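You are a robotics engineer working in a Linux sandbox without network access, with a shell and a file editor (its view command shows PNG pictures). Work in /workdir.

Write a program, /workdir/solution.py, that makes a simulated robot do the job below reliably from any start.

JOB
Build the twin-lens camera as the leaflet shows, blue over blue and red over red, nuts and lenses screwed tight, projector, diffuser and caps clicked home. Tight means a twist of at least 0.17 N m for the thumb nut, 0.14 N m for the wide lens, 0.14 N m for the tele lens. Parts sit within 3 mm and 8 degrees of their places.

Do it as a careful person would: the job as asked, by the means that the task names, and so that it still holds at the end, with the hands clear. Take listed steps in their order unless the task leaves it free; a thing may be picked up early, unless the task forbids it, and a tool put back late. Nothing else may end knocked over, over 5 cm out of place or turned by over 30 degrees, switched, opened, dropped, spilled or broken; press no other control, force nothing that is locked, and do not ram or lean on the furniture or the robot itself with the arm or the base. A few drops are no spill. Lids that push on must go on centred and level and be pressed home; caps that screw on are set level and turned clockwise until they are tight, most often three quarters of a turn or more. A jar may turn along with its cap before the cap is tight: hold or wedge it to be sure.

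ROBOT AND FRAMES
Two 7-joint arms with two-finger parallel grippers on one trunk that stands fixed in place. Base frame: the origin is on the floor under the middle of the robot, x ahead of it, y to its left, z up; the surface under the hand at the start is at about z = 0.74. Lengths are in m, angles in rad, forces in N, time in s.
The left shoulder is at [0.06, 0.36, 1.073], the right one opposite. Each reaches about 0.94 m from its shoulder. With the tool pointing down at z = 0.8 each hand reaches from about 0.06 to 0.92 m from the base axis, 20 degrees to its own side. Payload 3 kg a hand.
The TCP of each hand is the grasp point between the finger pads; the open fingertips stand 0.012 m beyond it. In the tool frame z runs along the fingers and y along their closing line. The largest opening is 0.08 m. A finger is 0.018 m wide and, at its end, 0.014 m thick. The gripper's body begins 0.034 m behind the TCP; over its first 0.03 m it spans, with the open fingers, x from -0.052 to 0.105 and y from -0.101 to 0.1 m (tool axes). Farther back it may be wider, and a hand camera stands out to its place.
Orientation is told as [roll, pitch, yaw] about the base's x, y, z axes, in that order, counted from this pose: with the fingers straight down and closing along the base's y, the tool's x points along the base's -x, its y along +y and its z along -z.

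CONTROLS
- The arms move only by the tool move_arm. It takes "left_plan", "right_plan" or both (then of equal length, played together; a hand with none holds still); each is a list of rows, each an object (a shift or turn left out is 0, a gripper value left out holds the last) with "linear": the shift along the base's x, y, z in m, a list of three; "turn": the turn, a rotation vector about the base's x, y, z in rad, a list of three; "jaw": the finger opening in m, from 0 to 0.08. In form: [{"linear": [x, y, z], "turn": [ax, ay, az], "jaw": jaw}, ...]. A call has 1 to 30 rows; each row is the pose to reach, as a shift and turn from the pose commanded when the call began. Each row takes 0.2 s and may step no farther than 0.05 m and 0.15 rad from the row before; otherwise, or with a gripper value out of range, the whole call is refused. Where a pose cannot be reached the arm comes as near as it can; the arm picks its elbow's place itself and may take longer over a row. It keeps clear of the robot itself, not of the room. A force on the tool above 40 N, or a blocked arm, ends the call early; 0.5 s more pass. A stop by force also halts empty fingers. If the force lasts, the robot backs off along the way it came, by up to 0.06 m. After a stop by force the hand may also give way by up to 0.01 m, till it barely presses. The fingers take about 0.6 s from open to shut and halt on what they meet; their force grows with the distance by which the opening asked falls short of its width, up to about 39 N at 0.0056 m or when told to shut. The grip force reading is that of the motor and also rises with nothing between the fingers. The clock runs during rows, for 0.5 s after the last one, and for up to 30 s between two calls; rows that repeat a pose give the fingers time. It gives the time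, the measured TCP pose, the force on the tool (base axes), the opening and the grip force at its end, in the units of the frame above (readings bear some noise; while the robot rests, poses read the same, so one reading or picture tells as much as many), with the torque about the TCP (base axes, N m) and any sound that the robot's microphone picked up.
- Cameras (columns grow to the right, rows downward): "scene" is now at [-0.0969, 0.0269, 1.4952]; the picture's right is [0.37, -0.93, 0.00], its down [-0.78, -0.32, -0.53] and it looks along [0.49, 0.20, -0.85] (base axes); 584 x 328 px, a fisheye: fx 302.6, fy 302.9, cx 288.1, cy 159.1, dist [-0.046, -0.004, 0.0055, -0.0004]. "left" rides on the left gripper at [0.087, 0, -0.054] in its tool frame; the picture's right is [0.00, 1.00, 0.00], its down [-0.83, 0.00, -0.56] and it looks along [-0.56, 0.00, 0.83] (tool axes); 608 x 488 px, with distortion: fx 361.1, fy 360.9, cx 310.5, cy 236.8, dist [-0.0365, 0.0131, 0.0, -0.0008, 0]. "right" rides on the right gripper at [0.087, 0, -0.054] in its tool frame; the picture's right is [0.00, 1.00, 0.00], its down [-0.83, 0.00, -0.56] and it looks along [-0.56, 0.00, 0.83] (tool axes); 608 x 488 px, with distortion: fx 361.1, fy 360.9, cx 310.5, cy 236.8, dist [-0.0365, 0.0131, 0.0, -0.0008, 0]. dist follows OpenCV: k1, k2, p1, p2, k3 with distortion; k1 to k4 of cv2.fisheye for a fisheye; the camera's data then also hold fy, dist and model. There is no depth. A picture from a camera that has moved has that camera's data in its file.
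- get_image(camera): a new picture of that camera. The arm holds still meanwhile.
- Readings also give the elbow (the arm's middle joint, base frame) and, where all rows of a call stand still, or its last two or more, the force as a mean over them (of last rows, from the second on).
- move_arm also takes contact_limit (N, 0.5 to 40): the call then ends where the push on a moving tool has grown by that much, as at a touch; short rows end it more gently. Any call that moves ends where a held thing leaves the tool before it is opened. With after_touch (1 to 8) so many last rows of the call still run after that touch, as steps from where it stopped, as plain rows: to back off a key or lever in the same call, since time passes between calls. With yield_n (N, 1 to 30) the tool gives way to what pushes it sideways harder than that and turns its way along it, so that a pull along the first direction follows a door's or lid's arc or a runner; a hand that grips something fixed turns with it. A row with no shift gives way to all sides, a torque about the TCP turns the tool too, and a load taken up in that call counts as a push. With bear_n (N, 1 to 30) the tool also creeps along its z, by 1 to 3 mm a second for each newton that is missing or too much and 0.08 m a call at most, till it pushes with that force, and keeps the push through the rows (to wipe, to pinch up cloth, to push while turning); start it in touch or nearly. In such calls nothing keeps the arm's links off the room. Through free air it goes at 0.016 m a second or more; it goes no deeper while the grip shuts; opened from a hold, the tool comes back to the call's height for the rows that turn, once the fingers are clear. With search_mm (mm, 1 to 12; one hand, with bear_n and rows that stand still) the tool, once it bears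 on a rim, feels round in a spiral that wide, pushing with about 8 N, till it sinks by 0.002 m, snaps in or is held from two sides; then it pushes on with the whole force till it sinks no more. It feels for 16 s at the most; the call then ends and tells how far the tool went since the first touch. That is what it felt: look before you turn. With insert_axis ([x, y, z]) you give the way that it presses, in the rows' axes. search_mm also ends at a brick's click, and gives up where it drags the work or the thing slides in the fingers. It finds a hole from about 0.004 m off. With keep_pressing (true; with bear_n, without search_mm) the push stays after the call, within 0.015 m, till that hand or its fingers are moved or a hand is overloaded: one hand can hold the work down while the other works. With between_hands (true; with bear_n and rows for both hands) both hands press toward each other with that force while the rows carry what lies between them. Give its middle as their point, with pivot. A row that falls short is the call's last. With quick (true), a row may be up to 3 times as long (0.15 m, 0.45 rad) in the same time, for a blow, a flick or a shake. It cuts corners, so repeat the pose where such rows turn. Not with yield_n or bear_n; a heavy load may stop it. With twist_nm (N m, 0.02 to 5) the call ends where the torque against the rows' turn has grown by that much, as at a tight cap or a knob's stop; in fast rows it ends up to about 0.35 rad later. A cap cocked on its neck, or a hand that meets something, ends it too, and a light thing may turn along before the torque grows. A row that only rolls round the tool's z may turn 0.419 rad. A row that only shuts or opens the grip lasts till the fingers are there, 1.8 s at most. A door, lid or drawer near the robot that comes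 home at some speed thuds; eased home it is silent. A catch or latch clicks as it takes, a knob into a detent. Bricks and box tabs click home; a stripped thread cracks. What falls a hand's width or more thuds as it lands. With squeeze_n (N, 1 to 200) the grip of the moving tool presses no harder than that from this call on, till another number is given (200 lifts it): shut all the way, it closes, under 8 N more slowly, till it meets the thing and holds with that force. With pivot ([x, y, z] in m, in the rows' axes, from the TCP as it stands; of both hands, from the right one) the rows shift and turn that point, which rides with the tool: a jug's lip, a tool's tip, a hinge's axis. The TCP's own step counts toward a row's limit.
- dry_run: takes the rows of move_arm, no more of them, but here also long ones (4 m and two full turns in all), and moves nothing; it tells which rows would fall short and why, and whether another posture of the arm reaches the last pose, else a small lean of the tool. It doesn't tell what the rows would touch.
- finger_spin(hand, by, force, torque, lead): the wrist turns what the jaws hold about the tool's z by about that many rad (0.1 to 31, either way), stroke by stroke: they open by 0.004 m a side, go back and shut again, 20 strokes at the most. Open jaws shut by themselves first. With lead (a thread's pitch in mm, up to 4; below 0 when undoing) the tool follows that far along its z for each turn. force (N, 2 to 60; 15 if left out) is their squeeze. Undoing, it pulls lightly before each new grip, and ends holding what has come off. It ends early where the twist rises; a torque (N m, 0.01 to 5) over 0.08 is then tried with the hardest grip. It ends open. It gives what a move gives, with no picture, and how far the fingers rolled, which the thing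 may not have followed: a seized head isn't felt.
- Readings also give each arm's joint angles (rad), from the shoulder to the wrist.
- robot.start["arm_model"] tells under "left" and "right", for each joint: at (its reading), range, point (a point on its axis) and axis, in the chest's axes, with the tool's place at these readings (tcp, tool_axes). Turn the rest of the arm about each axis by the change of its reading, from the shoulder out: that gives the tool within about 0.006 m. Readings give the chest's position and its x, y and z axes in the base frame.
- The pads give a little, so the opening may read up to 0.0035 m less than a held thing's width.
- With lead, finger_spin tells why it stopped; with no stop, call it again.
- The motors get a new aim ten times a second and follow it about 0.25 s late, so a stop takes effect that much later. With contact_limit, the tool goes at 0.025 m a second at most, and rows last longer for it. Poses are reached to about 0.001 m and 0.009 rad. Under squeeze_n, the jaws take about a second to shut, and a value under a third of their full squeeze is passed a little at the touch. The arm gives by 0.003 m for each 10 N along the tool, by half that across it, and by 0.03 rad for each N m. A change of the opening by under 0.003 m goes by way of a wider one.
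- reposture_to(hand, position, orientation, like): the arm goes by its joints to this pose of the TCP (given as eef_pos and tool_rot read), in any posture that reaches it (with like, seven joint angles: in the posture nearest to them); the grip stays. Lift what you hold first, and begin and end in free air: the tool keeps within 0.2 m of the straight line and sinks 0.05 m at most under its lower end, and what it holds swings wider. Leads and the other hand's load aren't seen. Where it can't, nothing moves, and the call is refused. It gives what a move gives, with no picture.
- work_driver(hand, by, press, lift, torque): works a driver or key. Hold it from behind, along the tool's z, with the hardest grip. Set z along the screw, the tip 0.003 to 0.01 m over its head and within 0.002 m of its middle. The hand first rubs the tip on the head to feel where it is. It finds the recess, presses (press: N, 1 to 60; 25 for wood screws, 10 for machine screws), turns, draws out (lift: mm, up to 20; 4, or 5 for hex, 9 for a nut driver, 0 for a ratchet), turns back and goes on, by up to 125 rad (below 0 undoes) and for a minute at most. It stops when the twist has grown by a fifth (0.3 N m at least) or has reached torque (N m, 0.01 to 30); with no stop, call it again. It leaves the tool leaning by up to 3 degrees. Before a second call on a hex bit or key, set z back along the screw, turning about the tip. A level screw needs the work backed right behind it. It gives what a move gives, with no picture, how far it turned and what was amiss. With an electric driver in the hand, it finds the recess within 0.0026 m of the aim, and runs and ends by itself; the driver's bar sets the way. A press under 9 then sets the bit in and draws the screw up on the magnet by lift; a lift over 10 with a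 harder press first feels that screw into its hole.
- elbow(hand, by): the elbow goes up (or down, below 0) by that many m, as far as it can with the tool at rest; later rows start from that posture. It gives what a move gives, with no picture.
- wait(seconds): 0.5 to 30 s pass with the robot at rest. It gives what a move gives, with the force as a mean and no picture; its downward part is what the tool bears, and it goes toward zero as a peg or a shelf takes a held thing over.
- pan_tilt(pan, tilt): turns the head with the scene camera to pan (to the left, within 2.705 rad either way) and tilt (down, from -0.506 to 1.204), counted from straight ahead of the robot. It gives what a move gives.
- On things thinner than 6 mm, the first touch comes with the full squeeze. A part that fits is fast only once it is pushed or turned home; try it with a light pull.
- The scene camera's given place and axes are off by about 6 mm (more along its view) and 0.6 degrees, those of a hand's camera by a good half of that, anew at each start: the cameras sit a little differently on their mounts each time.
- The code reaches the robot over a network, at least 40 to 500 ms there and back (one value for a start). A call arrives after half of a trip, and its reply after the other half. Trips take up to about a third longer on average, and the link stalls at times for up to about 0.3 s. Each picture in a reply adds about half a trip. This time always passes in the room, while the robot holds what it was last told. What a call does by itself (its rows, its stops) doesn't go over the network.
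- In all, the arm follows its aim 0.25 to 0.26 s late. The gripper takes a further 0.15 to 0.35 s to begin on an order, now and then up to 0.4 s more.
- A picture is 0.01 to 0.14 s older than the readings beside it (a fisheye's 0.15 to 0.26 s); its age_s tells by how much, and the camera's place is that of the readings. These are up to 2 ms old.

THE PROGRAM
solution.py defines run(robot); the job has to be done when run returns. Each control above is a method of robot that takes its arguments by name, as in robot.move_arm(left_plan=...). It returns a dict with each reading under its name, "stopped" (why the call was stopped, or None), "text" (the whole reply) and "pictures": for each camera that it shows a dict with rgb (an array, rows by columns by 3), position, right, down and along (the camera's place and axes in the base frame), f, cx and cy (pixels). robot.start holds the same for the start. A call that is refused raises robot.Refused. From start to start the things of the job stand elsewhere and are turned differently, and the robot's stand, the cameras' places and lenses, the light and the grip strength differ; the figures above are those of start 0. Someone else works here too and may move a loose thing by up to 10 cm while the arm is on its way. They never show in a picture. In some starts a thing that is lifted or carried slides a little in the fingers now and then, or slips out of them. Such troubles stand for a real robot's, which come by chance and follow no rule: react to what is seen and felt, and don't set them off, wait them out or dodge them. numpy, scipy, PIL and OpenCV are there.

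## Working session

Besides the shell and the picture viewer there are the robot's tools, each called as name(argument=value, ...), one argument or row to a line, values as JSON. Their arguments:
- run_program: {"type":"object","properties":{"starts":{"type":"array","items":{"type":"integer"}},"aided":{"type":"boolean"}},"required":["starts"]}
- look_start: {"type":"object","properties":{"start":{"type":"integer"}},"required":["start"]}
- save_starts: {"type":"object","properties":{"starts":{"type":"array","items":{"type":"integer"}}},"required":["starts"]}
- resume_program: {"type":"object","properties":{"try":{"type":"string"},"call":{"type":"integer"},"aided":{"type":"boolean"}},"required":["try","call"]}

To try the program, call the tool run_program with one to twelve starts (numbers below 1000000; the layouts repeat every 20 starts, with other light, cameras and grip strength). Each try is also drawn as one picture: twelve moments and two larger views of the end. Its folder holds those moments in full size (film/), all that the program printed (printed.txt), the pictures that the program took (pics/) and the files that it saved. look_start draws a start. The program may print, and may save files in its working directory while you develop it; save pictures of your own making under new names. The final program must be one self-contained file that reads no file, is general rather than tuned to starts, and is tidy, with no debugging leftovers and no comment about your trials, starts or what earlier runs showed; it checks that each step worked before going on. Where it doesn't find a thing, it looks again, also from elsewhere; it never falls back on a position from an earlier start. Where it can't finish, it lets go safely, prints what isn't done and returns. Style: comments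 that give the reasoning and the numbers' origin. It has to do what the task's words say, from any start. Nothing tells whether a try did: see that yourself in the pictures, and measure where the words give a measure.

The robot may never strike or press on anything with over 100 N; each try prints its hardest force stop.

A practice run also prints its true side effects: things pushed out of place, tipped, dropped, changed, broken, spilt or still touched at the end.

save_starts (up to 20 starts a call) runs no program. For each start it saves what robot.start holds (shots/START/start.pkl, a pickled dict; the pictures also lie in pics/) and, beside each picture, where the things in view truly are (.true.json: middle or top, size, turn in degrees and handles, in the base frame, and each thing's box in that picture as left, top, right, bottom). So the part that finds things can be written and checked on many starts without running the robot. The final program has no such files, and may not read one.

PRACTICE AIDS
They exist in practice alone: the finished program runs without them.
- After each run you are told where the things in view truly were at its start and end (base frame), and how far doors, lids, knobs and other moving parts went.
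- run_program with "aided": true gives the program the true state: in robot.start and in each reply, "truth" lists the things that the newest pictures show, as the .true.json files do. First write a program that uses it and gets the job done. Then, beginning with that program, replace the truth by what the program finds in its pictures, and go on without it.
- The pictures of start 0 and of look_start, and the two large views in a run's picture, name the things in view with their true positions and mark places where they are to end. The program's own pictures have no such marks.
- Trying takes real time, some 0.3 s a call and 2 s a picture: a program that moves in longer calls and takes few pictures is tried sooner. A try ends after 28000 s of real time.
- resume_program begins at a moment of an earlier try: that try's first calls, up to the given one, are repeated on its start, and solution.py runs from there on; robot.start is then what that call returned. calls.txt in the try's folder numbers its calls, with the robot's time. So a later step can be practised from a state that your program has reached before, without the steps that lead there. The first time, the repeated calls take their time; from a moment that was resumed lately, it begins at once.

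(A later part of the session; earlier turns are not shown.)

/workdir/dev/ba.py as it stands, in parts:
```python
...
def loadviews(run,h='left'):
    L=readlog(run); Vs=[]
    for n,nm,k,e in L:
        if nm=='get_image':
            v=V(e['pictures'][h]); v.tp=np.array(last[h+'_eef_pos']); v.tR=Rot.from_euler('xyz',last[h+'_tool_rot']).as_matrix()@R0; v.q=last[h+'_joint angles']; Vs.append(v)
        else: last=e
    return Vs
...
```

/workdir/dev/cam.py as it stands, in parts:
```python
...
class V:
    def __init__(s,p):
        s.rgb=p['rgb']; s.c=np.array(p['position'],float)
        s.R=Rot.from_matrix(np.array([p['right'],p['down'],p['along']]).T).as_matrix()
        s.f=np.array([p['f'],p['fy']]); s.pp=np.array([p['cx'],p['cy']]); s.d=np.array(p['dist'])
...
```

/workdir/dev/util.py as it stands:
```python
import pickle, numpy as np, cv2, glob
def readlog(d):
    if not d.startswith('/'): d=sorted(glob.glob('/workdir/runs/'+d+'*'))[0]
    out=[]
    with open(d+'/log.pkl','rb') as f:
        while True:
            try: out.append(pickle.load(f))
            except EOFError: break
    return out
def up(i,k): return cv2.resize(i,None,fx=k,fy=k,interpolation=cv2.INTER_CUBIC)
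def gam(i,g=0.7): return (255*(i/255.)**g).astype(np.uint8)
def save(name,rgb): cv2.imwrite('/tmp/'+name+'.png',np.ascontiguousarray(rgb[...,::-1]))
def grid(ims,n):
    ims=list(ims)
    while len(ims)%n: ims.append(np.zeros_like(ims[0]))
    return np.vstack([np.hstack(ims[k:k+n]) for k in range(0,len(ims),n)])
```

```bash
cd /workdir
python3 - <<'E'
import sys; sys.path.insert(0,'dev')
from util import *
for d in sorted(glob.glob('/workdir/runs/00[67]_*')):
    L=readlog(d); th={}
    for n,nm,k,e in L:
        for t in e['truth']: th[(t['name'],tuple(t['centre']))]=t
    names=[k[0] for k in th]
    lf=[t for t in th.values() if t['name']=='leaflet']; b=[t for t in th.values() if t['name']=='camera base'][0]
    print(d[-3:],len(th),[(t['centre'],t['size'],t['yaw'],t['tilt']) for t in lf],b['centre'],b['yaw'],set(names)-{'leaflet','camera base','sensor board','filter cell','light baffle','spacer','front plate','thumb nut','dot projector','diffuser','wide lens','tele lens','lens cap'})
L=readlog('006_start107'); P=[list(e['pictures'].values())[0]['rgb'] for n,nm,k,e in L if nm=='get_image']
save('a',grid([gam(P[i][::-1,::-1]) for i in(3,4,0,2,5,1)],3))
E
```

```text
100 17 [] [0.451, 0.345, 0.771] -79.0 set()
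101 17 [] [0.57, 0.047, 0.771] -92.0 set()
102 17 [] [0.484, 0.246, 0.771] -105.0 set()
103 17 [] [0.595, 0.089, 0.771] -86.0 set()
104 18 [] [0.545, 0.241, 0.771] -88.0 set()
105 18 [] [0.533, 0.24, 0.771] -172.0 set()
106 17 [] [0.602, 0.13, 0.771] -95.0 set()
107 17 [] [0.562, 0.229, 0.771] 1.0 set()
108 20 [([0.861, -0.016, 0.873], [0.42, 0.193, 0.265], -79.0, 0)] [0.545, 0.045, 0.771] -97.0 {'plate rest'}
109 16 [] [0.492, -0.064, 0.771] -75.0 set()
110 19 [] [0.665, 0.17, 0.771] -90.0 {'plate rest'}
111 16 [] [0.457, 0.176, 0.771] 80.0 set()
112 18 [] [0.41, 0.07, 0.771] -103.0 set()
113 18 [] [0.476, 0.178, 0.771] -89.0 set()
114 17 [] [0.5, 0.179, 0.771] -172.0 set()
115 17 [] [0.515, 0.12, 0.771] -90.0 set()
116 18 [] [0.584, 0.017, 0.771] 28.0 set()
117 16 [] [0.516, 0.207, 0.771] -96.0 set()
118 18 [] [0.539, 0.203, 0.771] -94.0 set()
119 19 [] [0.668, 0.202, 0.771] -174.0 {'plate rest'}
```

View /tmp/a.png

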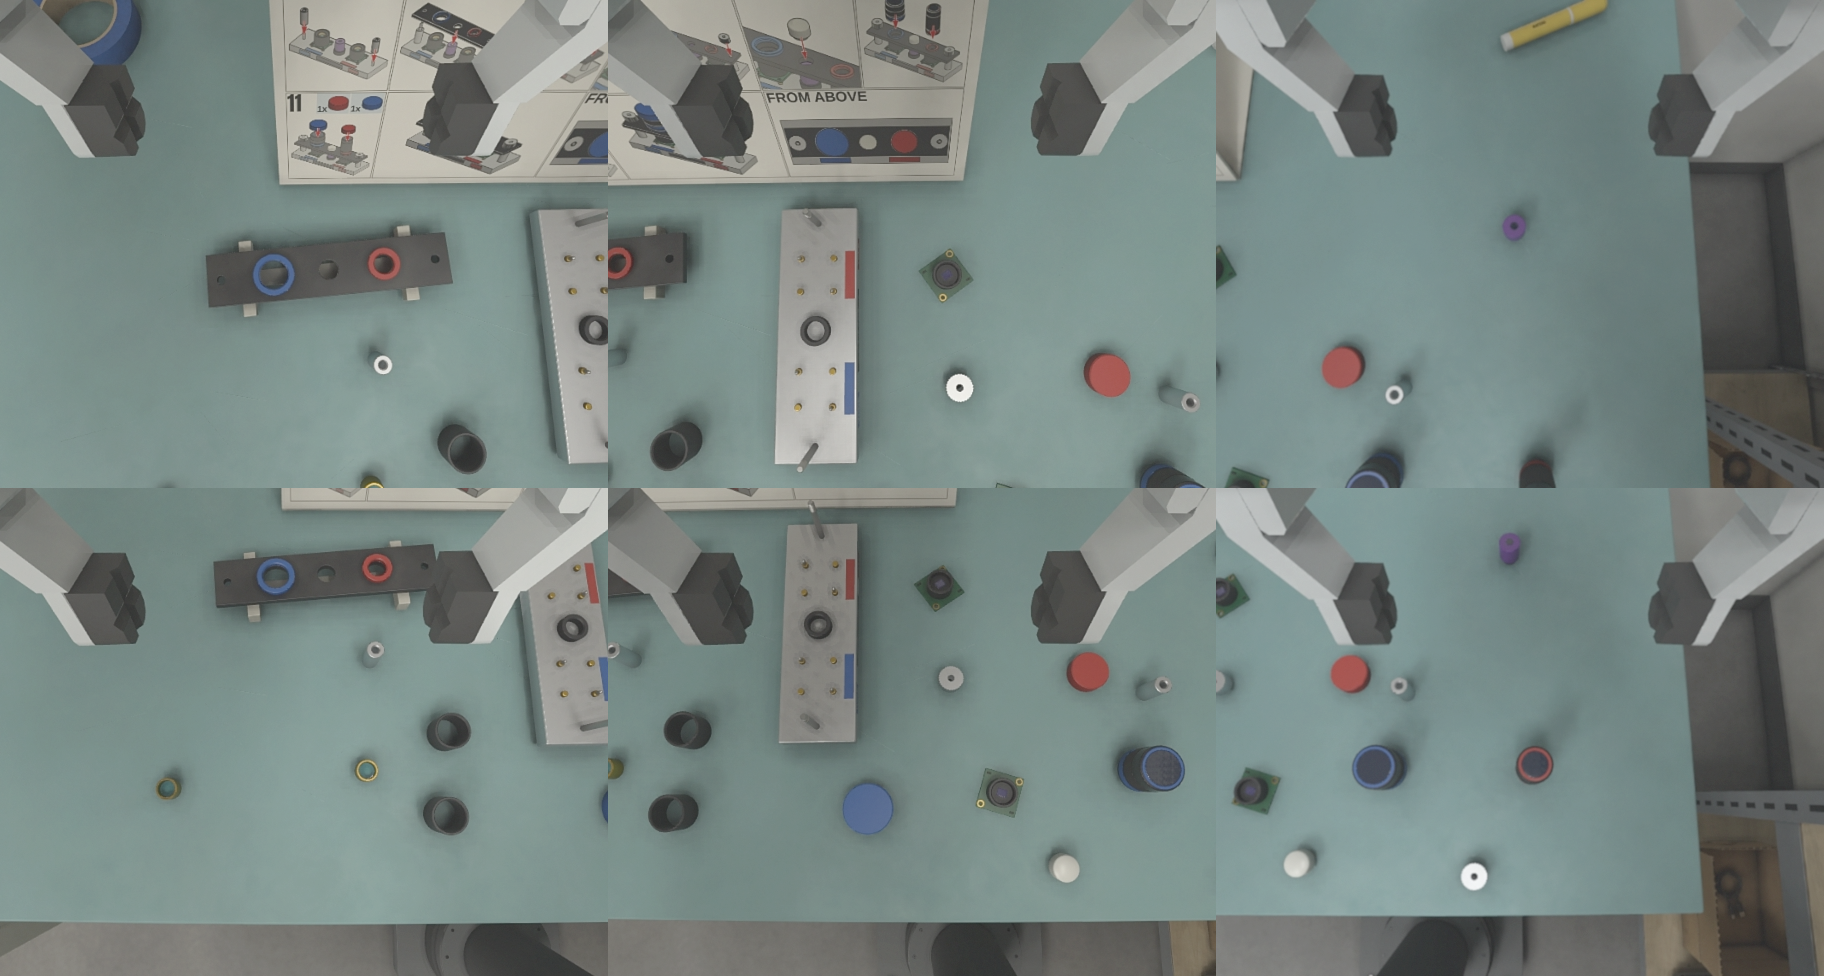

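```bash
cd /workdir; cat > /tmp/t.py <<'E'
import sys; sys.path.insert(0,'/workdir/dev')
from util import *; from cam import *
np.set_printoptions(precision=2,suppress=True,linewidth=200)
allf=[]
for d in sorted(glob.glob('/workdir/runs/00[67]_*')):
    L=readlog(d); row=[]
    for n,nm,k,e in L:
        if nm=='get_image' and k['camera']!='scene':
            f=np.log(cv2.GaussianBlur(e['pictures'][k['camera']]['rgb'].astype(np.float32),(0,0),0.8)+4)
            F=np.stack([f[...,0]-f[...,1],f[...,2]-f[...,1],f.mean(2)],-1)
            m=np.median(F[:330].reshape(-1,3),0)
            for i in range(3): 
                s=np.linalg.norm(F[...,:2]-m[:2],axis=2)<0.08; m=np.median(F[s],0)
            row.append(m); allf.append((F-m)[::2,::2].reshape(-1,3))
    row=np.array(row)
    if d[-1] in '037': print(d[-3:],row.T.ravel(), F[s].std(0))
A=np.vstack(allf)
def h(x,y,r): 
    H=np.histogram2d(y,x,bins=500,range=r)[0]; H=np.log1p(H); im=cv2.applyColorMap((H/H.max()*255).astype(np.uint8),cv2.COLORMAP_TURBO)[::-1].copy()
    for v in np.arange(-2,2,0.25):
        cx=int((v-r[1][0])/(r[1][1]-r[1][0])*500); cy=499-int((v-r[0][0])/(r[0][1]-r[0][0])*500)
        if 0<=cx<500: im[::(2 if v==0 else 6),cx]=255
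        if 0<=cy<500: im[cy,::(2 if v==0 else 6)]=255
    return im
n=(abs(A[:,1])<0.15)
cv2.imwrite('/tmp/a.png',np.hstack([h(A[:,0],A[:,1],[[-1.25,1.0],[-0.6,1.65]]),h(A[n,0],A[n,2],[[-1.75,1.25],[-0.5,1.0]])]))
E
python3 /tmp/t.py
```

```text
100 [-0.2   0.02 -0.19 -0.19 -0.19 -0.19 -0.02 -0.03 -0.02 -0.02 -0.02 -0.02  4.73  4.24  4.85  4.71  4.7   4.76] [0.01 0.01 0.1 ]
103 [-0.19 -0.2  -0.23 -0.23 -0.22 -0.23 -0.04 -0.04 -0.01 -0.01 -0.01 -0.01  4.63  4.6   4.74  4.79  4.75  4.75] [0.01 0.01 0.12]
107 [-0.23 -0.23 -0.21 -0.21 -0.21 -0.21 -0.01 -0.01 -0.04 -0.04 -0.04 -0.04  4.61  4.69  4.73  4.66  4.7   4.62] [0.01 0.01 0.14]
110 [-0.24 -0.01  0.06 -0.17 -0.16  0.06 -0.02 -0.03 -0.07 -0.05 -0.05 -0.07  4.51  4.15  4.45  4.69  4.6   4.22] [0.02 0.01 0.32]
113 [-0.22 -0.22 -0.24 -0.25 -0.25 -0.25 -0.   -0.    0.02  0.02  0.02  0.02  4.59  4.72  4.8   4.66  4.71  4.68] [0.01 0.01 0.13]
117 [-0.24 -0.24 -0.23 -0.23 -0.23 -0.23  0.01  0.01  0.01  0.01  0.01  0.01  4.74  4.75  4.65  4.78  4.68  4.64] [0.01 0.01 0.12]
```

View /tmp/a.png

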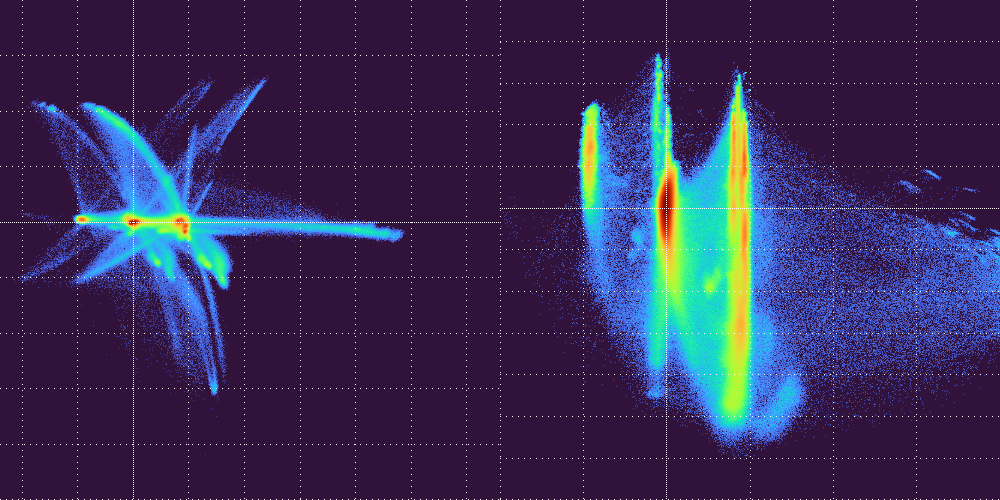

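```bash
mkdir -p /workdir/src; cd /workdir; cat > src/p0_head.py <<'E'
"""Builds the twin-lens camera of the leaflet."""
from collections import namedtuple

import cv2
import numpy as np
from scipy.spatial.transform import Rotation

MM = 0.001
UP = np.array([0.0, 0.0, 1.0])


def spin(vector):
    return Rotation.from_rotvec(vector).as_matrix()


def rz(angle):
    return spin(UP * angle)


def turn_between(start, end):
    return Rotation.from_matrix(end @ start.T).as_rotvec()


def wrap(angle, period=2 * np.pi):
    return (angle + period / 2) % period - period / 2


def flat(vector):
    return float(np.hypot(vector[0], vector[1]))


def grid(*axes):
    return np.stack(np.meshgrid(*axes, indexing="ij"), -1).reshape(-1, len(axes))

E
cat > src/p1_models.py <<'E'

# ---------------------------------------------------------------- the parts

# Colours that a pixel can be tested for. HOLE is a spot darker than all around it, PLAIN is
# light without such a spot. Polished walls mirror the table, so they may have ANY colour.
TABLE, DARK, LIGHT, GOLD, PURPLE, BLUE, RED, GREEN, HOLE, PLAIN, ANY = range(11)

Solid = namedtuple("Solid", "centre low high radius bore half top wall")


def tube(radius, low, high, top, wall=None, bore=0, at=(0, 0)):
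    return Solid(np.array(at) * MM, low * MM, high * MM, radius * MM, bore * MM, None,
                 top, top if wall is None else wall)


def box(half, low, high, top, wall=None, at=(0, 0)):
    return Solid(np.array(at) * MM, low * MM, high * MM, None, None, np.array(half) * MM,
                 top, top if wall is None else wall)


def spot(radius, level, colour, bore=0, at=(0, 0)):
    """A flat mark: a tube just high enough to be seen on the face that bears it."""
    return tube(radius, level, level + 0.02, colour, bore=bore, at=at)


# Sizes in mm, measured in close-up pictures, from the middle of each part's foot. On the base
# and the plate x runs from blue to red.
EYE_X, STUD_X, PIN_XY = 50, 98, 15
MODELS = {
    "base": [box((112.5, 35.5), 0, 18, LIGHT, ANY), tube(12.8, 18, 25.5, DARK, bore=8.75),
             box((22, 4.5), 18, 18.02, BLUE, at=(-EYE_X, -29.5)),
             box((22, 4.5), 18, 18.02, RED, at=(EYE_X, -29.5))]
    + [tube(2.75, 18, 63, ANY, at=(side * STUD_X, 0)) for side in (-1, 1)]
    + [tube(3, 18, 21, GOLD, at=at + (side * EYE_X, 0))
       for side in (-1, 1) for at in grid((-PIN_XY, PIN_XY), (-PIN_XY, PIN_XY))],
    "board": [box((19, 19), 0, 2, GREEN), tube(13.2, 2, 14, DARK)]
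    + [spot(3.3, 2, GOLD, 2.2, (side * PIN_XY, side * PIN_XY)) for side in (-1, 1)],
    "filter": [tube(9.8, 0, 14, GOLD, bore=7.8), tube(7.8, 0, 7, ANY)],
    "baffle": [tube(16.7, 0, 23, DARK, bore=14.3)],
    "projector": [tube(8, 0, 6, ANY), tube(10.9, 6, 27, PURPLE), spot(4, 27, ANY)],
    "spacer": [tube(7.7, 0, 30, LIGHT, ANY), spot(3.4, 30, HOLE)],
    "plate": [box((111, 24), 0, 6, DARK), spot(8.7, 6, ANY)]
    + [spot(3.6, 6, ANY, at=(side * STUD_X, 0)) for side in (-1, 1)]
    + [tube(18.3, 6, 10, BLUE, bore=13, at=(-EYE_X, 0)), spot(13, 6, ANY, at=(-EYE_X, 0)),
       tube(14.3, 6, 10, RED, bore=9, at=(EYE_X, 0)), spot(9, 6, ANY, at=(EYE_X, 0))],
    "nut": [tube(11.8, 0, 14, LIGHT, ANY), spot(3, 14, HOLE)],
    "diffuser": [tube(8, 0, 6, ANY), tube(11.8, 6, 17.5, LIGHT), spot(4, 17.5, PLAIN)],
    "wide": [tube(12, 0, 8, ANY), tube(19, 8, 12, BLUE), tube(19, 12, 26, DARK),
             tube(20, 26, 40, DARK), spot(18.6, 40, BLUE, 16.4), spot(16.4, 40, ANY)],
    "tele": [tube(8, 0, 8, ANY), tube(14.5, 8, 12, RED), tube(14.5, 12, 46, DARK),
             tube(15.4, 46, 60, DARK), spot(14.2, 60, RED, 12), spot(12, 60, ANY)],
    "blue cap": [tube(23, 0, 12, BLUE)],
    "red cap": [tube(18.4, 0, 12, RED)],
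}


class Thing:
    """A model with its place: the middle of its foot and its axes."""

    def __init__(self, kind, position, axes=np.eye(3), solids=None):
        self.kind, self.position, self.axes = kind, np.array(position, float), axes
        self.solids = solids or MODELS[kind]
        self.height = max(solid.high for solid in self.solids)
        self.radius = max(solid.radius or flat(solid.half) for solid in self.solids)

    @property
    def yaw(self):
        return np.arctan2(self.axes[1, 0], self.axes[0, 0])

    @property
    def tilt(self):
        return np.arccos(np.clip(self.axes[2, 2], -1, 1))

    def point(self, local):
        return self.position + np.asarray(local) @ self.axes.T

    def local(self, point):
        return (point - self.position) @ self.axes

    def moved(self, shift, turn=(0, 0, 0)):
        return Thing(self.kind, self.position + shift, spin(turn) @ self.axes, self.solids)

    def corners(self):
        """The corners of a box round the thing."""
        half = np.max([abs(s.centre) + (s.radius or s.half) for s in self.solids], 0)
        low = min(solid.low for solid in self.solids)
        return self.point(grid((-half[0], half[0]), (-half[1], half[1]), (low, self.height)))

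    def cast(self, origin, rays):
        """Where each ray first meets the thing (in ray lengths), and the colour there."""
        origin, rays = self.local(origin), rays @ self.axes + 1e-12
        depth, colour = np.full(len(rays), np.inf), np.full(len(rays), TABLE)
        for solid in self.solids:
            start = origin[:2] - solid.centre
            faces = np.sort((np.array([solid.low, solid.high]) - origin[2]) / rays[:, 2:], 1)
            if solid.radius:
                enter, leave = through_circle(start, rays[:, :2], solid.radius)
            else:
                near, far = (-solid.half - start) / rays[:, :2], (solid.half - start) / rays[:, :2]
                enter, leave = np.minimum(near, far).max(1), np.maximum(near, far).min(1)
            hit = np.maximum(enter, faces[:, 0])
            if solid.bore:
                enter, inner_wall = through_circle(start, rays[:, :2], solid.bore)
                hit = np.where((enter < hit) & (hit < inner_wall), inner_wall, hit)
            first = (hit > 0) & (hit < np.minimum(leave, faces[:, 1])) & (hit < depth)
            depth[first] = hit[first]
            colour[first] = np.where(hit == faces[:, 0], solid.top, solid.wall)[first]
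        return depth, colour

    def edges(self, eye):
        """Points 2 mm apart on all rims and outlines as seen from eye, with their tangents."""
        eye, lines = self.local(eye), []

        def line(start, end):
            count = int(np.linalg.norm(end - start) / (2 * MM))
            if count:
                along = (np.arange(count)[:, None] + 0.5) / count
                lines.append(np.c_[start + along * (end - start), np.tile(end - start, (count, 1))])

        for solid in self.solids:
            foot, head = (np.r_[solid.centre, level] for level in (solid.low, solid.high))
            ends = (head, foot) if solid.high - solid.low > 0.1 * MM else (head,)
            if solid.radius:
                for end, radius in [(e, solid.radius) for e in ends] + [(head, solid.bore)]:
                    angle = np.linspace(0, 2 * np.pi, int(np.pi * radius / MM), endpoint=False)
                    out = np.c_[np.cos(angle), np.sin(angle), 0 * angle]
                    lines.append(np.c_[end + radius * out, np.cross(UP, out)])
                to_eye = eye - foot
                graze = np.arccos(min(1, solid.radius / max(flat(to_eye), MM)))
                for angle in np.arctan2(to_eye[1], to_eye[0]) + np.array([-graze, graze]):
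                    out = solid.radius * rz(angle)[:, 0]
                    line(foot + out, head + out)
            else:
                ring = np.c_[solid.half * [[-1, -1], [1, -1], [1, 1], [-1, 1]], np.zeros(4)]
                for k in range(4):
                    for end in ends:
                        line(end + ring[k - 1], end + ring[k])
        lines = np.vstack(lines)
        tangents = lines[:, 3:] / np.linalg.norm(lines[:, 3:], axis=1, keepdims=True)
        return self.point(lines[:, :3]), tangents @ self.axes.T


def through_circle(start, steps, radius):
    """Where flat rays enter and leave a circle round the origin; a miss gives an empty span."""
    a, b = (steps ** 2).sum(1), steps @ start
    root = np.sqrt(np.maximum(b * b - a * (start @ start - radius ** 2), 0))
    return (-b - root) / a, (-b + root) / a


def fingers(position, axes, opening):
    """The two fingers, a little oversize, as a thing in the tool's axes."""
    inner = opening / 2 / MM
    solids = [box((10, 8), -9, 13, ANY, at=(0, side * (inner + 7.5))) for side in (-1, 1)]
    solids += [box((13, 13), -60, -5, ANY, at=(0, side * (inner + 16))) for side in (-1, 1)]
    return Thing("fingers", position, axes, solids)

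E
cat > src/p2_vision.py <<'E'

# ---------------------------------------------------------------- seeing

class View:
    """A picture with the camera's place and axes (right, down, along) and its colour masks."""

    def __init__(self, picture, position, axes, hand, table_tint=None):
        self.position, self.axes, self.hand = position, axes, hand
        self.focal = np.array([picture["f"], picture["fy"]])
        self.centre = np.array([picture["cx"], picture["cy"]])
        self.dist = np.array(picture["dist"], float)
        self.rgb = picture["rgb"].astype(np.float32)
        self.size = np.array(self.rgb.shape[1::-1])
        self.tint, self.masks = colour_masks(self.rgb, table_tint)

    def project(self, points):
        seen = (points - self.position) @ self.axes
        # Clipped well outside the picture, where the lens formula would fold back.
        xy = np.clip(seen[..., :2] / np.maximum(seen[..., 2:], MM), -1.5, 1.5)
        x, y, r2 = xy[..., 0], xy[..., 1], (xy ** 2).sum(-1)
        k1, k2, p1, p2, k3 = self.dist
        gain = 1 + r2 * (k1 + r2 * (k2 + r2 * k3))
        bent = np.stack([x * gain + 2 * p1 * x * y + p2 * (r2 + 2 * x * x),
                         y * gain + 2 * p2 * x * y + p1 * (r2 + 2 * y * y)], -1)
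        return bent * self.focal + self.centre

    def rays(self, pixels):
        bent = (np.reshape(pixels, (-1, 1, 2)) - self.centre) / self.focal
        xy = cv2.undistortPoints(bent, np.eye(3), self.dist).reshape(-1, 2)
        return np.c_[xy, np.ones(len(xy))] @ self.axes.T

    def on_level(self, pixels, level):
        rays = self.rays(pixels)
        return self.position + rays * (level - self.position[2]) / np.minimum(rays[:, 2:], -1e-3)

    def inside(self, pixels, margin=1):
        return ((pixels >= margin) & (pixels <= self.size - 1 - margin)).all(-1)

    def cast(self, things, rays):
        """Depth, colour and index of the first thing on each ray; -1 where there is none."""
        depth, colour = np.full(len(rays), np.inf), np.full(len(rays), TABLE)
        index = np.full(len(rays), -1)
        for k, thing in enumerate(things):
            hit, shade = thing.cast(self.position, rays)
            first = hit < depth
            depth[first], colour[first], index[first] = hit[first], shade[first], k
        return depth, colour, index


def colour_masks(rgb, tint):
    """Sorts pixels by their colour relative to the teal table, which cancels the light's cast.

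    Colours are log ratios. Relative to the table, (red/green, blue/green) is (0.22, 0) for grey,
    (1.15, 0) red, (-0.2, 0.5) blue, (0.55, 0.6) purple, (0.36, -0.7) gold and (-0.24, -0.26)
    green; the limits lie between those. Dark and light overlap, for gloss and shadow.
    """
    log = np.log(cv2.GaussianBlur(rgb, (0, 0), 0.7) + 4)
    ratios, light = log[..., ::2] - log[..., 1:2], log.mean(2)
    if tint is None:
        # Of the large areas in view the table is the least red.
        tint = np.array([np.percentile(ratios[..., 0], 10), np.median(ratios[..., 1])])
        for _ in range(3):
            tint = np.median(ratios[np.linalg.norm(ratios - tint, axis=2) < 0.08], 0)
    red, blue = np.moveaxis(ratios - tint, 2, 0)
    teal = np.hypot(red, blue) < 0.05
    light -= np.median(light[teal] if teal.any() else light)
    grey = (red > 0.11) & (red < 0.45) & (abs(blue) < 0.2)
    # 25 px is wider than any part's bore looks from the nearest view.
    pit = cv2.morphologyEx(light, cv2.MORPH_BLACKHAT, np.ones((25, 25), np.uint8))
    masks = np.ones((ANY + 1,) + light.shape, bool)
    masks[TABLE] = (red > -0.12) & (red < 0.11) & (abs(blue) < 0.11) & (light > -1)
    masks[DARK] = grey & (light < -0.15) | (light < -0.6) & (red < 0.45) & (abs(blue) < 0.25)
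    masks[LIGHT] = grey & (light > -0.35)
    masks[GOLD] = (blue < -0.22) & (red > 0.08)
    masks[PURPLE] = (blue > 0.2) & (red > 0.3)
    masks[BLUE] = (blue > 0.2) & (red < 0.17)
    masks[RED] = (red > 0.5) & (abs(blue) < 0.25)
    masks[GREEN] = (blue < -0.1) & (red < 0.08)
    masks[HOLE] = pit > 0.2
    masks[PLAIN] = masks[LIGHT] & (pit < 0.12)
    return tint, masks


def stencil(view, thing, others, halo):
    """Points on the thing that the view should show, with their colours.

    With halo, also points in a band of 2 to 5 mm round its outline, which should show the table.
    """
    outline = view.project(thing.corners())
    per_mm = view.focal[0] * MM / max((thing.position - view.position) @ view.axes[:, 2], 0.05)
    low = np.maximum(outline.min(0) - 6 * per_mm, 1)
    high = np.minimum(outline.max(0) + 6 * per_mm, view.size - 2)
    if (high - low).min() < 4:
        return np.zeros((0, 3)), np.zeros(0, int)
    step = max(1, np.sqrt((high - low).prod() / 3000))
    columns, rows = (np.arange(a, b, step) for a, b in zip(low, high))
    rays = view.rays(grid(columns, rows))
    depth, colour, index = view.cast([thing, view.hand] + others, rays)
    keep = (index == 0) & (colour != ANY)
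    if halo:
        empty = (index < 0).reshape(len(columns), -1).astype(np.uint8)
        away = cv2.distanceTransform(empty, cv2.DIST_L2, 3).ravel() * step / per_mm
        own = (index != 0).reshape(len(columns), -1).astype(np.uint8)
        near = cv2.distanceTransform(own, cv2.DIST_L2, 3).ravel() * step / per_mm
        band = (away > 2) & (near < 5 + step / per_mm)
        depth[band] = (thing.position - view.position) @ view.axes[:, 2]
        keep |= band
    return view.position + rays[keep] * depth[keep, None], colour[keep]


def agreement(view, points, colours):
    """How well stencils (one for each leading index) fit: 1 is perfect.

    Each colour counts alike, so a thin ring or a small hole weighs as much as a large wall.
    """
    pixels = np.clip(np.rint(view.project(points)).astype(int), 0, view.size - 1)
    hits = view.masks[colours, pixels[..., 1], pixels[..., 0]]
    shares = [hits[..., colours == c].mean(-1) for c in set(colours) if (colours == c).sum() > 3]
    return np.prod(shares, 0) ** (1 / len(shares)) if shares else np.zeros(points.shape[:-2])


def match(view, thing, others=(), halo=False):
    return float(agreement(view, *stencil(view, thing, list(others), halo)))


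def slide(view, thing, reach, turns=(0,), others=(), halo=True):
    """The thing at the level shift (within reach) and turn where its colours fit best."""
    points, colours = stencil(view, thing, list(others), halo)
    if not len(points):
        return thing
    # 80 points of each colour are enough to rank the places.
    few = np.concatenate([np.flatnonzero(colours == c)[::1 + (colours == c).sum() // 80]
                          for c in set(colours)])
    points, colours = points[few] - thing.position, colours[few]
    steps = np.linspace(-reach, reach, 11)
    shifts = grid(steps, steps, [0])
    scores = np.array([agreement(view, (thing.position + shifts)[:, None] + points @ rz(turn).T,
                                 colours) for turn in turns])
    best = scores >= scores.max() - 0.01
    k = np.argmax(best.sum(1))
    return thing.moved(shifts[best[k]].mean(0), UP * turns[k])


Edges = namedtuple("Edges", "points normals pixels expected")


def find_edges(view, things, others, width):
    """Pairs the things' visible colour borders with the nearest strong edges in the picture."""
    points, tangents = map(np.vstack, zip(*(thing.edges(view.position) for thing in things)))
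    pixels = view.project(points)
    along = view.project(points + tangents * 0.1 * MM) - pixels
    normals = along[:, ::-1] * (1, -1) / (np.linalg.norm(along, axis=1, keepdims=True) + 1e-9)
    keep = view.inside(pixels, width + 2)
    points, pixels, normals = points[keep], pixels[keep], normals[keep]
    if not len(points):
        return Edges(points, normals, pixels, 0)
    scene = [view.hand] + things + others
    # A point is hidden by anything more than 0.5% nearer the camera, or next to a finger.
    visible = view.cast(scene, points - view.position)[0] > 0.995
    (_, colour_a, index_a), (_, colour_b, index_b) = (
        view.cast(scene, view.rays(pixels + side * normals)) for side in (-1, 1))
    keep = visible & (colour_a != colour_b) & (index_a != 0) & (index_b != 0)
    points, pixels, normals = points[keep], pixels[keep], normals[keep]
    if not len(points):
        return Edges(points, normals, pixels, 0)
    offsets = np.arange(-width - 1, width + 1.1, 0.25)
    across = (pixels[:, None] + normals[:, None] * offsets[:, None]).astype(np.float32)
    profile = cv2.remap(view.rgb, across[..., 0], across[..., 1], cv2.INTER_LINEAR)
    profile = cv2.GaussianBlur(profile, (9, 1), 2, borderType=cv2.BORDER_REPLICATE)
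    slope, offsets = np.linalg.norm(profile[:, 4:] - profile[:, :-4], axis=2), offsets[2:-2]
    peaks = (slope[:, 1:-1] >= slope[:, :-2]) & (slope[:, 1:-1] >= slope[:, 2:])
    appeal = slope[:, 1:-1] * peaks * np.exp(-0.5 * (offsets[1:-1] / width) ** 2)
    row, peak = np.arange(len(points)), appeal.argmax(1) + 1
    before, top, after = (slope[row, peak + k] for k in (-1, 0, 1))
    offset = offsets[peak] + 0.125 * (after - before) / np.maximum(2 * top - before - after, 1e-3)
    # Grain alone gives slopes of up to 4 grey levels a pixel.
    keep = (appeal.max(1) > 0) & (top > 5)
    found = pixels + normals * offset[:, None]
    return Edges(points[keep], normals[keep], found[keep], len(points))


def solve(residuals, spread, start):
    """Robust Gauss-Newton on pixel residuals; spread is each unknown's prior deviation."""
    free, x = np.flatnonzero(spread), np.array(start, float)
    prior = np.diag(1 / np.asarray(spread, float)[free] ** 2)
    for scale in (2, 1, 0.5, 0.5):
        r = residuals(x)
        slopes = np.array([residuals(x + 1e-5 * np.eye(len(x))[k]) - r for k in free]) / 1e-5
        weighted = slopes / (1 + (r / scale) ** 2)
        x[free] -= np.linalg.solve(weighted @ slopes.T + prior, weighted @ r + prior @ x[free])
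    return x


def fit(view, things, spread, others=(), axes=np.eye(3), widths=(4, 2, 1.5)):
    """Moves things as one body onto the picture's edges.

    spread gives the prior deviation of three shifts and three turns along axes; 0 holds one
    fixed. Returns the moved things and the share of their edges that lie within a pixel.
    """
    origin, x, share = things[0].position, np.zeros(6), 0

    def placed(x):
        shift, turn = axes @ x[:3], axes @ x[3:]
        arms = [thing.position - origin for thing in things]
        return [t.moved(shift + spin(turn) @ arm - arm, turn) for t, arm in zip(things, arms)]

    for width in widths:
        edges = find_edges(view, placed(x), list(others), width)
        if len(edges.points) < 8:
            return placed(x), 0
        arms = (edges.points - origin - axes @ x[:3]) @ spin(axes @ x[3:])

        def residuals(x):
            points = origin + axes @ x[:3] + arms @ spin(axes @ x[3:]).T
            return ((view.project(points) - edges.pixels) * edges.normals).sum(1)

        x = solve(residuals, spread, x)
        share = (abs(residuals(x)) < 1).sum() / edges.expected
    return placed(x), share

E
cat > dev/vis.py <<'E'
import sys; sys.path.insert(0,'/workdir/dev')
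from util import *
import json
exec(''.join(open(f).read() for f in sorted(glob.glob('/workdir/src/p*.py'))))
np.set_printoptions(precision=2,suppress=True,linewidth=200)
TOOL0=np.diag([-1.,1,-1])
def rawview(p,e,h,mount=np.zeros(6),tint=None,bias=np.zeros(3)):
    R=Rotation.from_matrix(np.array([p['right'],p['down'],p['along']]).T).as_matrix()
    tp=np.array(e[h+'_eef_pos']); tR=Rotation.from_euler('xyz',e[h+'_tool_rot']).as_matrix()@TOOL0
    v=View(p,np.array(p['position'])+bias+R@mount[:3],R@spin(mount[3:]),fingers(tp,tR,e[h+'_opening']),tint)
    v.tp,v.tR=tp,tR
    return v
def draw(v,things,others=[],k=3,crop=True,pad=25,width=2,size=None):
    im=gam(up(v.rgb.astype(np.uint8),k),0.65).copy()
    for t in things:
        P,T=t.edges(v.position); vis=v.cast([v.hand]+things+others,P-v.position)[0]>0.995
        for u in v.project(P[vis]): cv2.circle(im,tuple(np.rint((u+.5)*k-.5).astype(int).tolist()),1,(255,255,0),-1)
    if crop:
        u=np.vstack([v.project(t.corners()) for t in things]); c=(u.min(0)+u.max(0))/2*k
        s=size or int((u.max(0)-u.min(0)).max()*k+pad)
        im=cv2.getRectSubPix(im,(s,s),tuple(c))
    return np.ascontiguousarray(im[::-1,::-1])
E
cat > /tmp/t.py <<'E'
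import sys; sys.path.insert(0,'/workdir/dev')
from vis import *
x=np.load('/tmp/x_cam.npy'); mount=x[4:10]; bias=np.array([0.0015,-0.0002,0])
fs=sorted(glob.glob('runs/003_start0/pics/*.png'))[3:]
def lv(i):
    p=json.load(open(fs[i][:-4]+'.json')); p['rgb']=cv2.imread(fs[i])[...,::-1].copy()
    e={'h_eef_pos':[0,0,5],'h_tool_rot':[0,0,0],'h_opening':0.08}
    return rawview(p,e,'h',mount if 'left' in fs[i] else np.zeros(6),bias=bias)
ims=[]
for i,kind,p,yaw in [(11,'board',[.389,.515],156),(12,'board',[.389,.515],156),(13,'baffle',[.473,.534],0),(14,'baffle',[.473,.534],0),(17,'filter',[.673,.369],0),(18,'board',[.674,.262],-57),(20,'diffuser',[.612,.235],0),(15,'plate',[.655,.513],-88),(16,'plate',[.655,.513],-88)]:
    v=lv(i); t=Thing(kind,p+[0.754 if kind=='plate' else 0.74],rz(np.radians(yaw)))
    s0=match(v,t,halo=True); t=slide(v,t,0.005)
    (t2,),sh=fit(v,[t],[.003,.003,0,0,0,.05]); (t3,),sh3=fit(v,[t2],[.003,.003,.003,0,0,.05])
    print(kind,s0,match(v,t,halo=True),match(v,t2,halo=True),t.position*1000,t2.position*1000,np.degrees(t2.yaw),sh,t3.position*1000,sh3)
    ims.append(draw(v,[t2],size=400) if kind!='plate' else draw(v,[t2],k=3,size=1600)[550:1050])
save('a',np.vstack([grid(ims[:7],4)]+ims[7:]))
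E
python3 /tmp/t.py
```

```text
board 0.8792400331402036 0.9276370281235818 0.9287910729087312 [388.5 515.  740. ] [388.5  514.79 740.  ] 155.99468242039225 0.8433734939759037 [389.18 514.76 738.65] 0.8734939759036144
board 0.9080765737016108 0.9363541276590286 0.93942152010951 [388.5 515.  740. ] [388.58 514.9  740.  ] 155.90966076383188 0.9463087248322147 [388.67 514.92 739.22] 0.9664429530201343
baffle 0.9766769282135319 0.9692946366968577 0.9765038835818669 [473.6 533.8 740. ] [472.64 534.35 740.  ] -3.478580211899994 0.8555555555555555 [473.51 534.38 738.89] 0.9555555555555556
baffle 0.8856015537190142 0.9030014090436698 0.8988188015252041 [473.5 534.5 740. ] [473.34 534.34 740.  ] 0.015106161295074009 0.8813559322033898 [473.38 534.35 739.65] 0.8813559322033898
filter 0.8935656459057745 0.9040164916890716 0.9011646975430252 [673.  369.5 740. ] [672.83 369.48 740.  ] -0.00033599210364451714 0.6119402985074627 [673.61 369.58 738.75] 0.6119402985074627
board 0.9358415162793609 0.9358415162793609 0.9391811556453638 [674. 262. 740.] [674.17 262.12 740.  ] -56.66510245069774 0.7839506172839507 [674.96 262.16 738.53] 0.8703703703703703
diffuser 0.958737489687269 0.9799516259542269 0.9774115864566165 [610.33 235.33 740.  ] [610.75 235.51 740.  ] -0.0006143798222018369 0.5161290322580645 [612.45 235.6  736.  ] 0.7096774193548387
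plate 0.9543172373193535 0.9578589131056994 0.9583937081627932 [654.5 513.5 754. ] [654.82 513.23 754.  ] -88.35077339476891 0.626746506986028 [655.51 513.28 752.83] 0.8784860557768924
plate 0.9463084198728307 0.9494050337824987 0.9514587801499329 [655.  513.5 754. ] [654.82 513.3  754.  ] -88.39395151973356 0.7159309021113244 [654.88 513.36 753.15] 0.7543186180422264Traceback (most recent call last):
  File "/tmp/t.py", line 16, in <module>
    save('a',np.vstack([grid(ims[:7],4)]+ims[7:]))
             ~~~~~~~~~^^^^^^^^^^^^^^^^^^^^^^^^^^^
    return _nx.concatenate(arrs, 0, dtype=dtype, casting=casting)
           ~~~~~~~~~~~~~~~^^^^^^^^^^^^^^^^^^^^^^^^^^^^^^^^^^^^^^^
ValueError: all the input arrays must have same number of dimensions, but the array at index 0 has 2 dimension(s) and the array at index 1 has 3 dimension(s)
```

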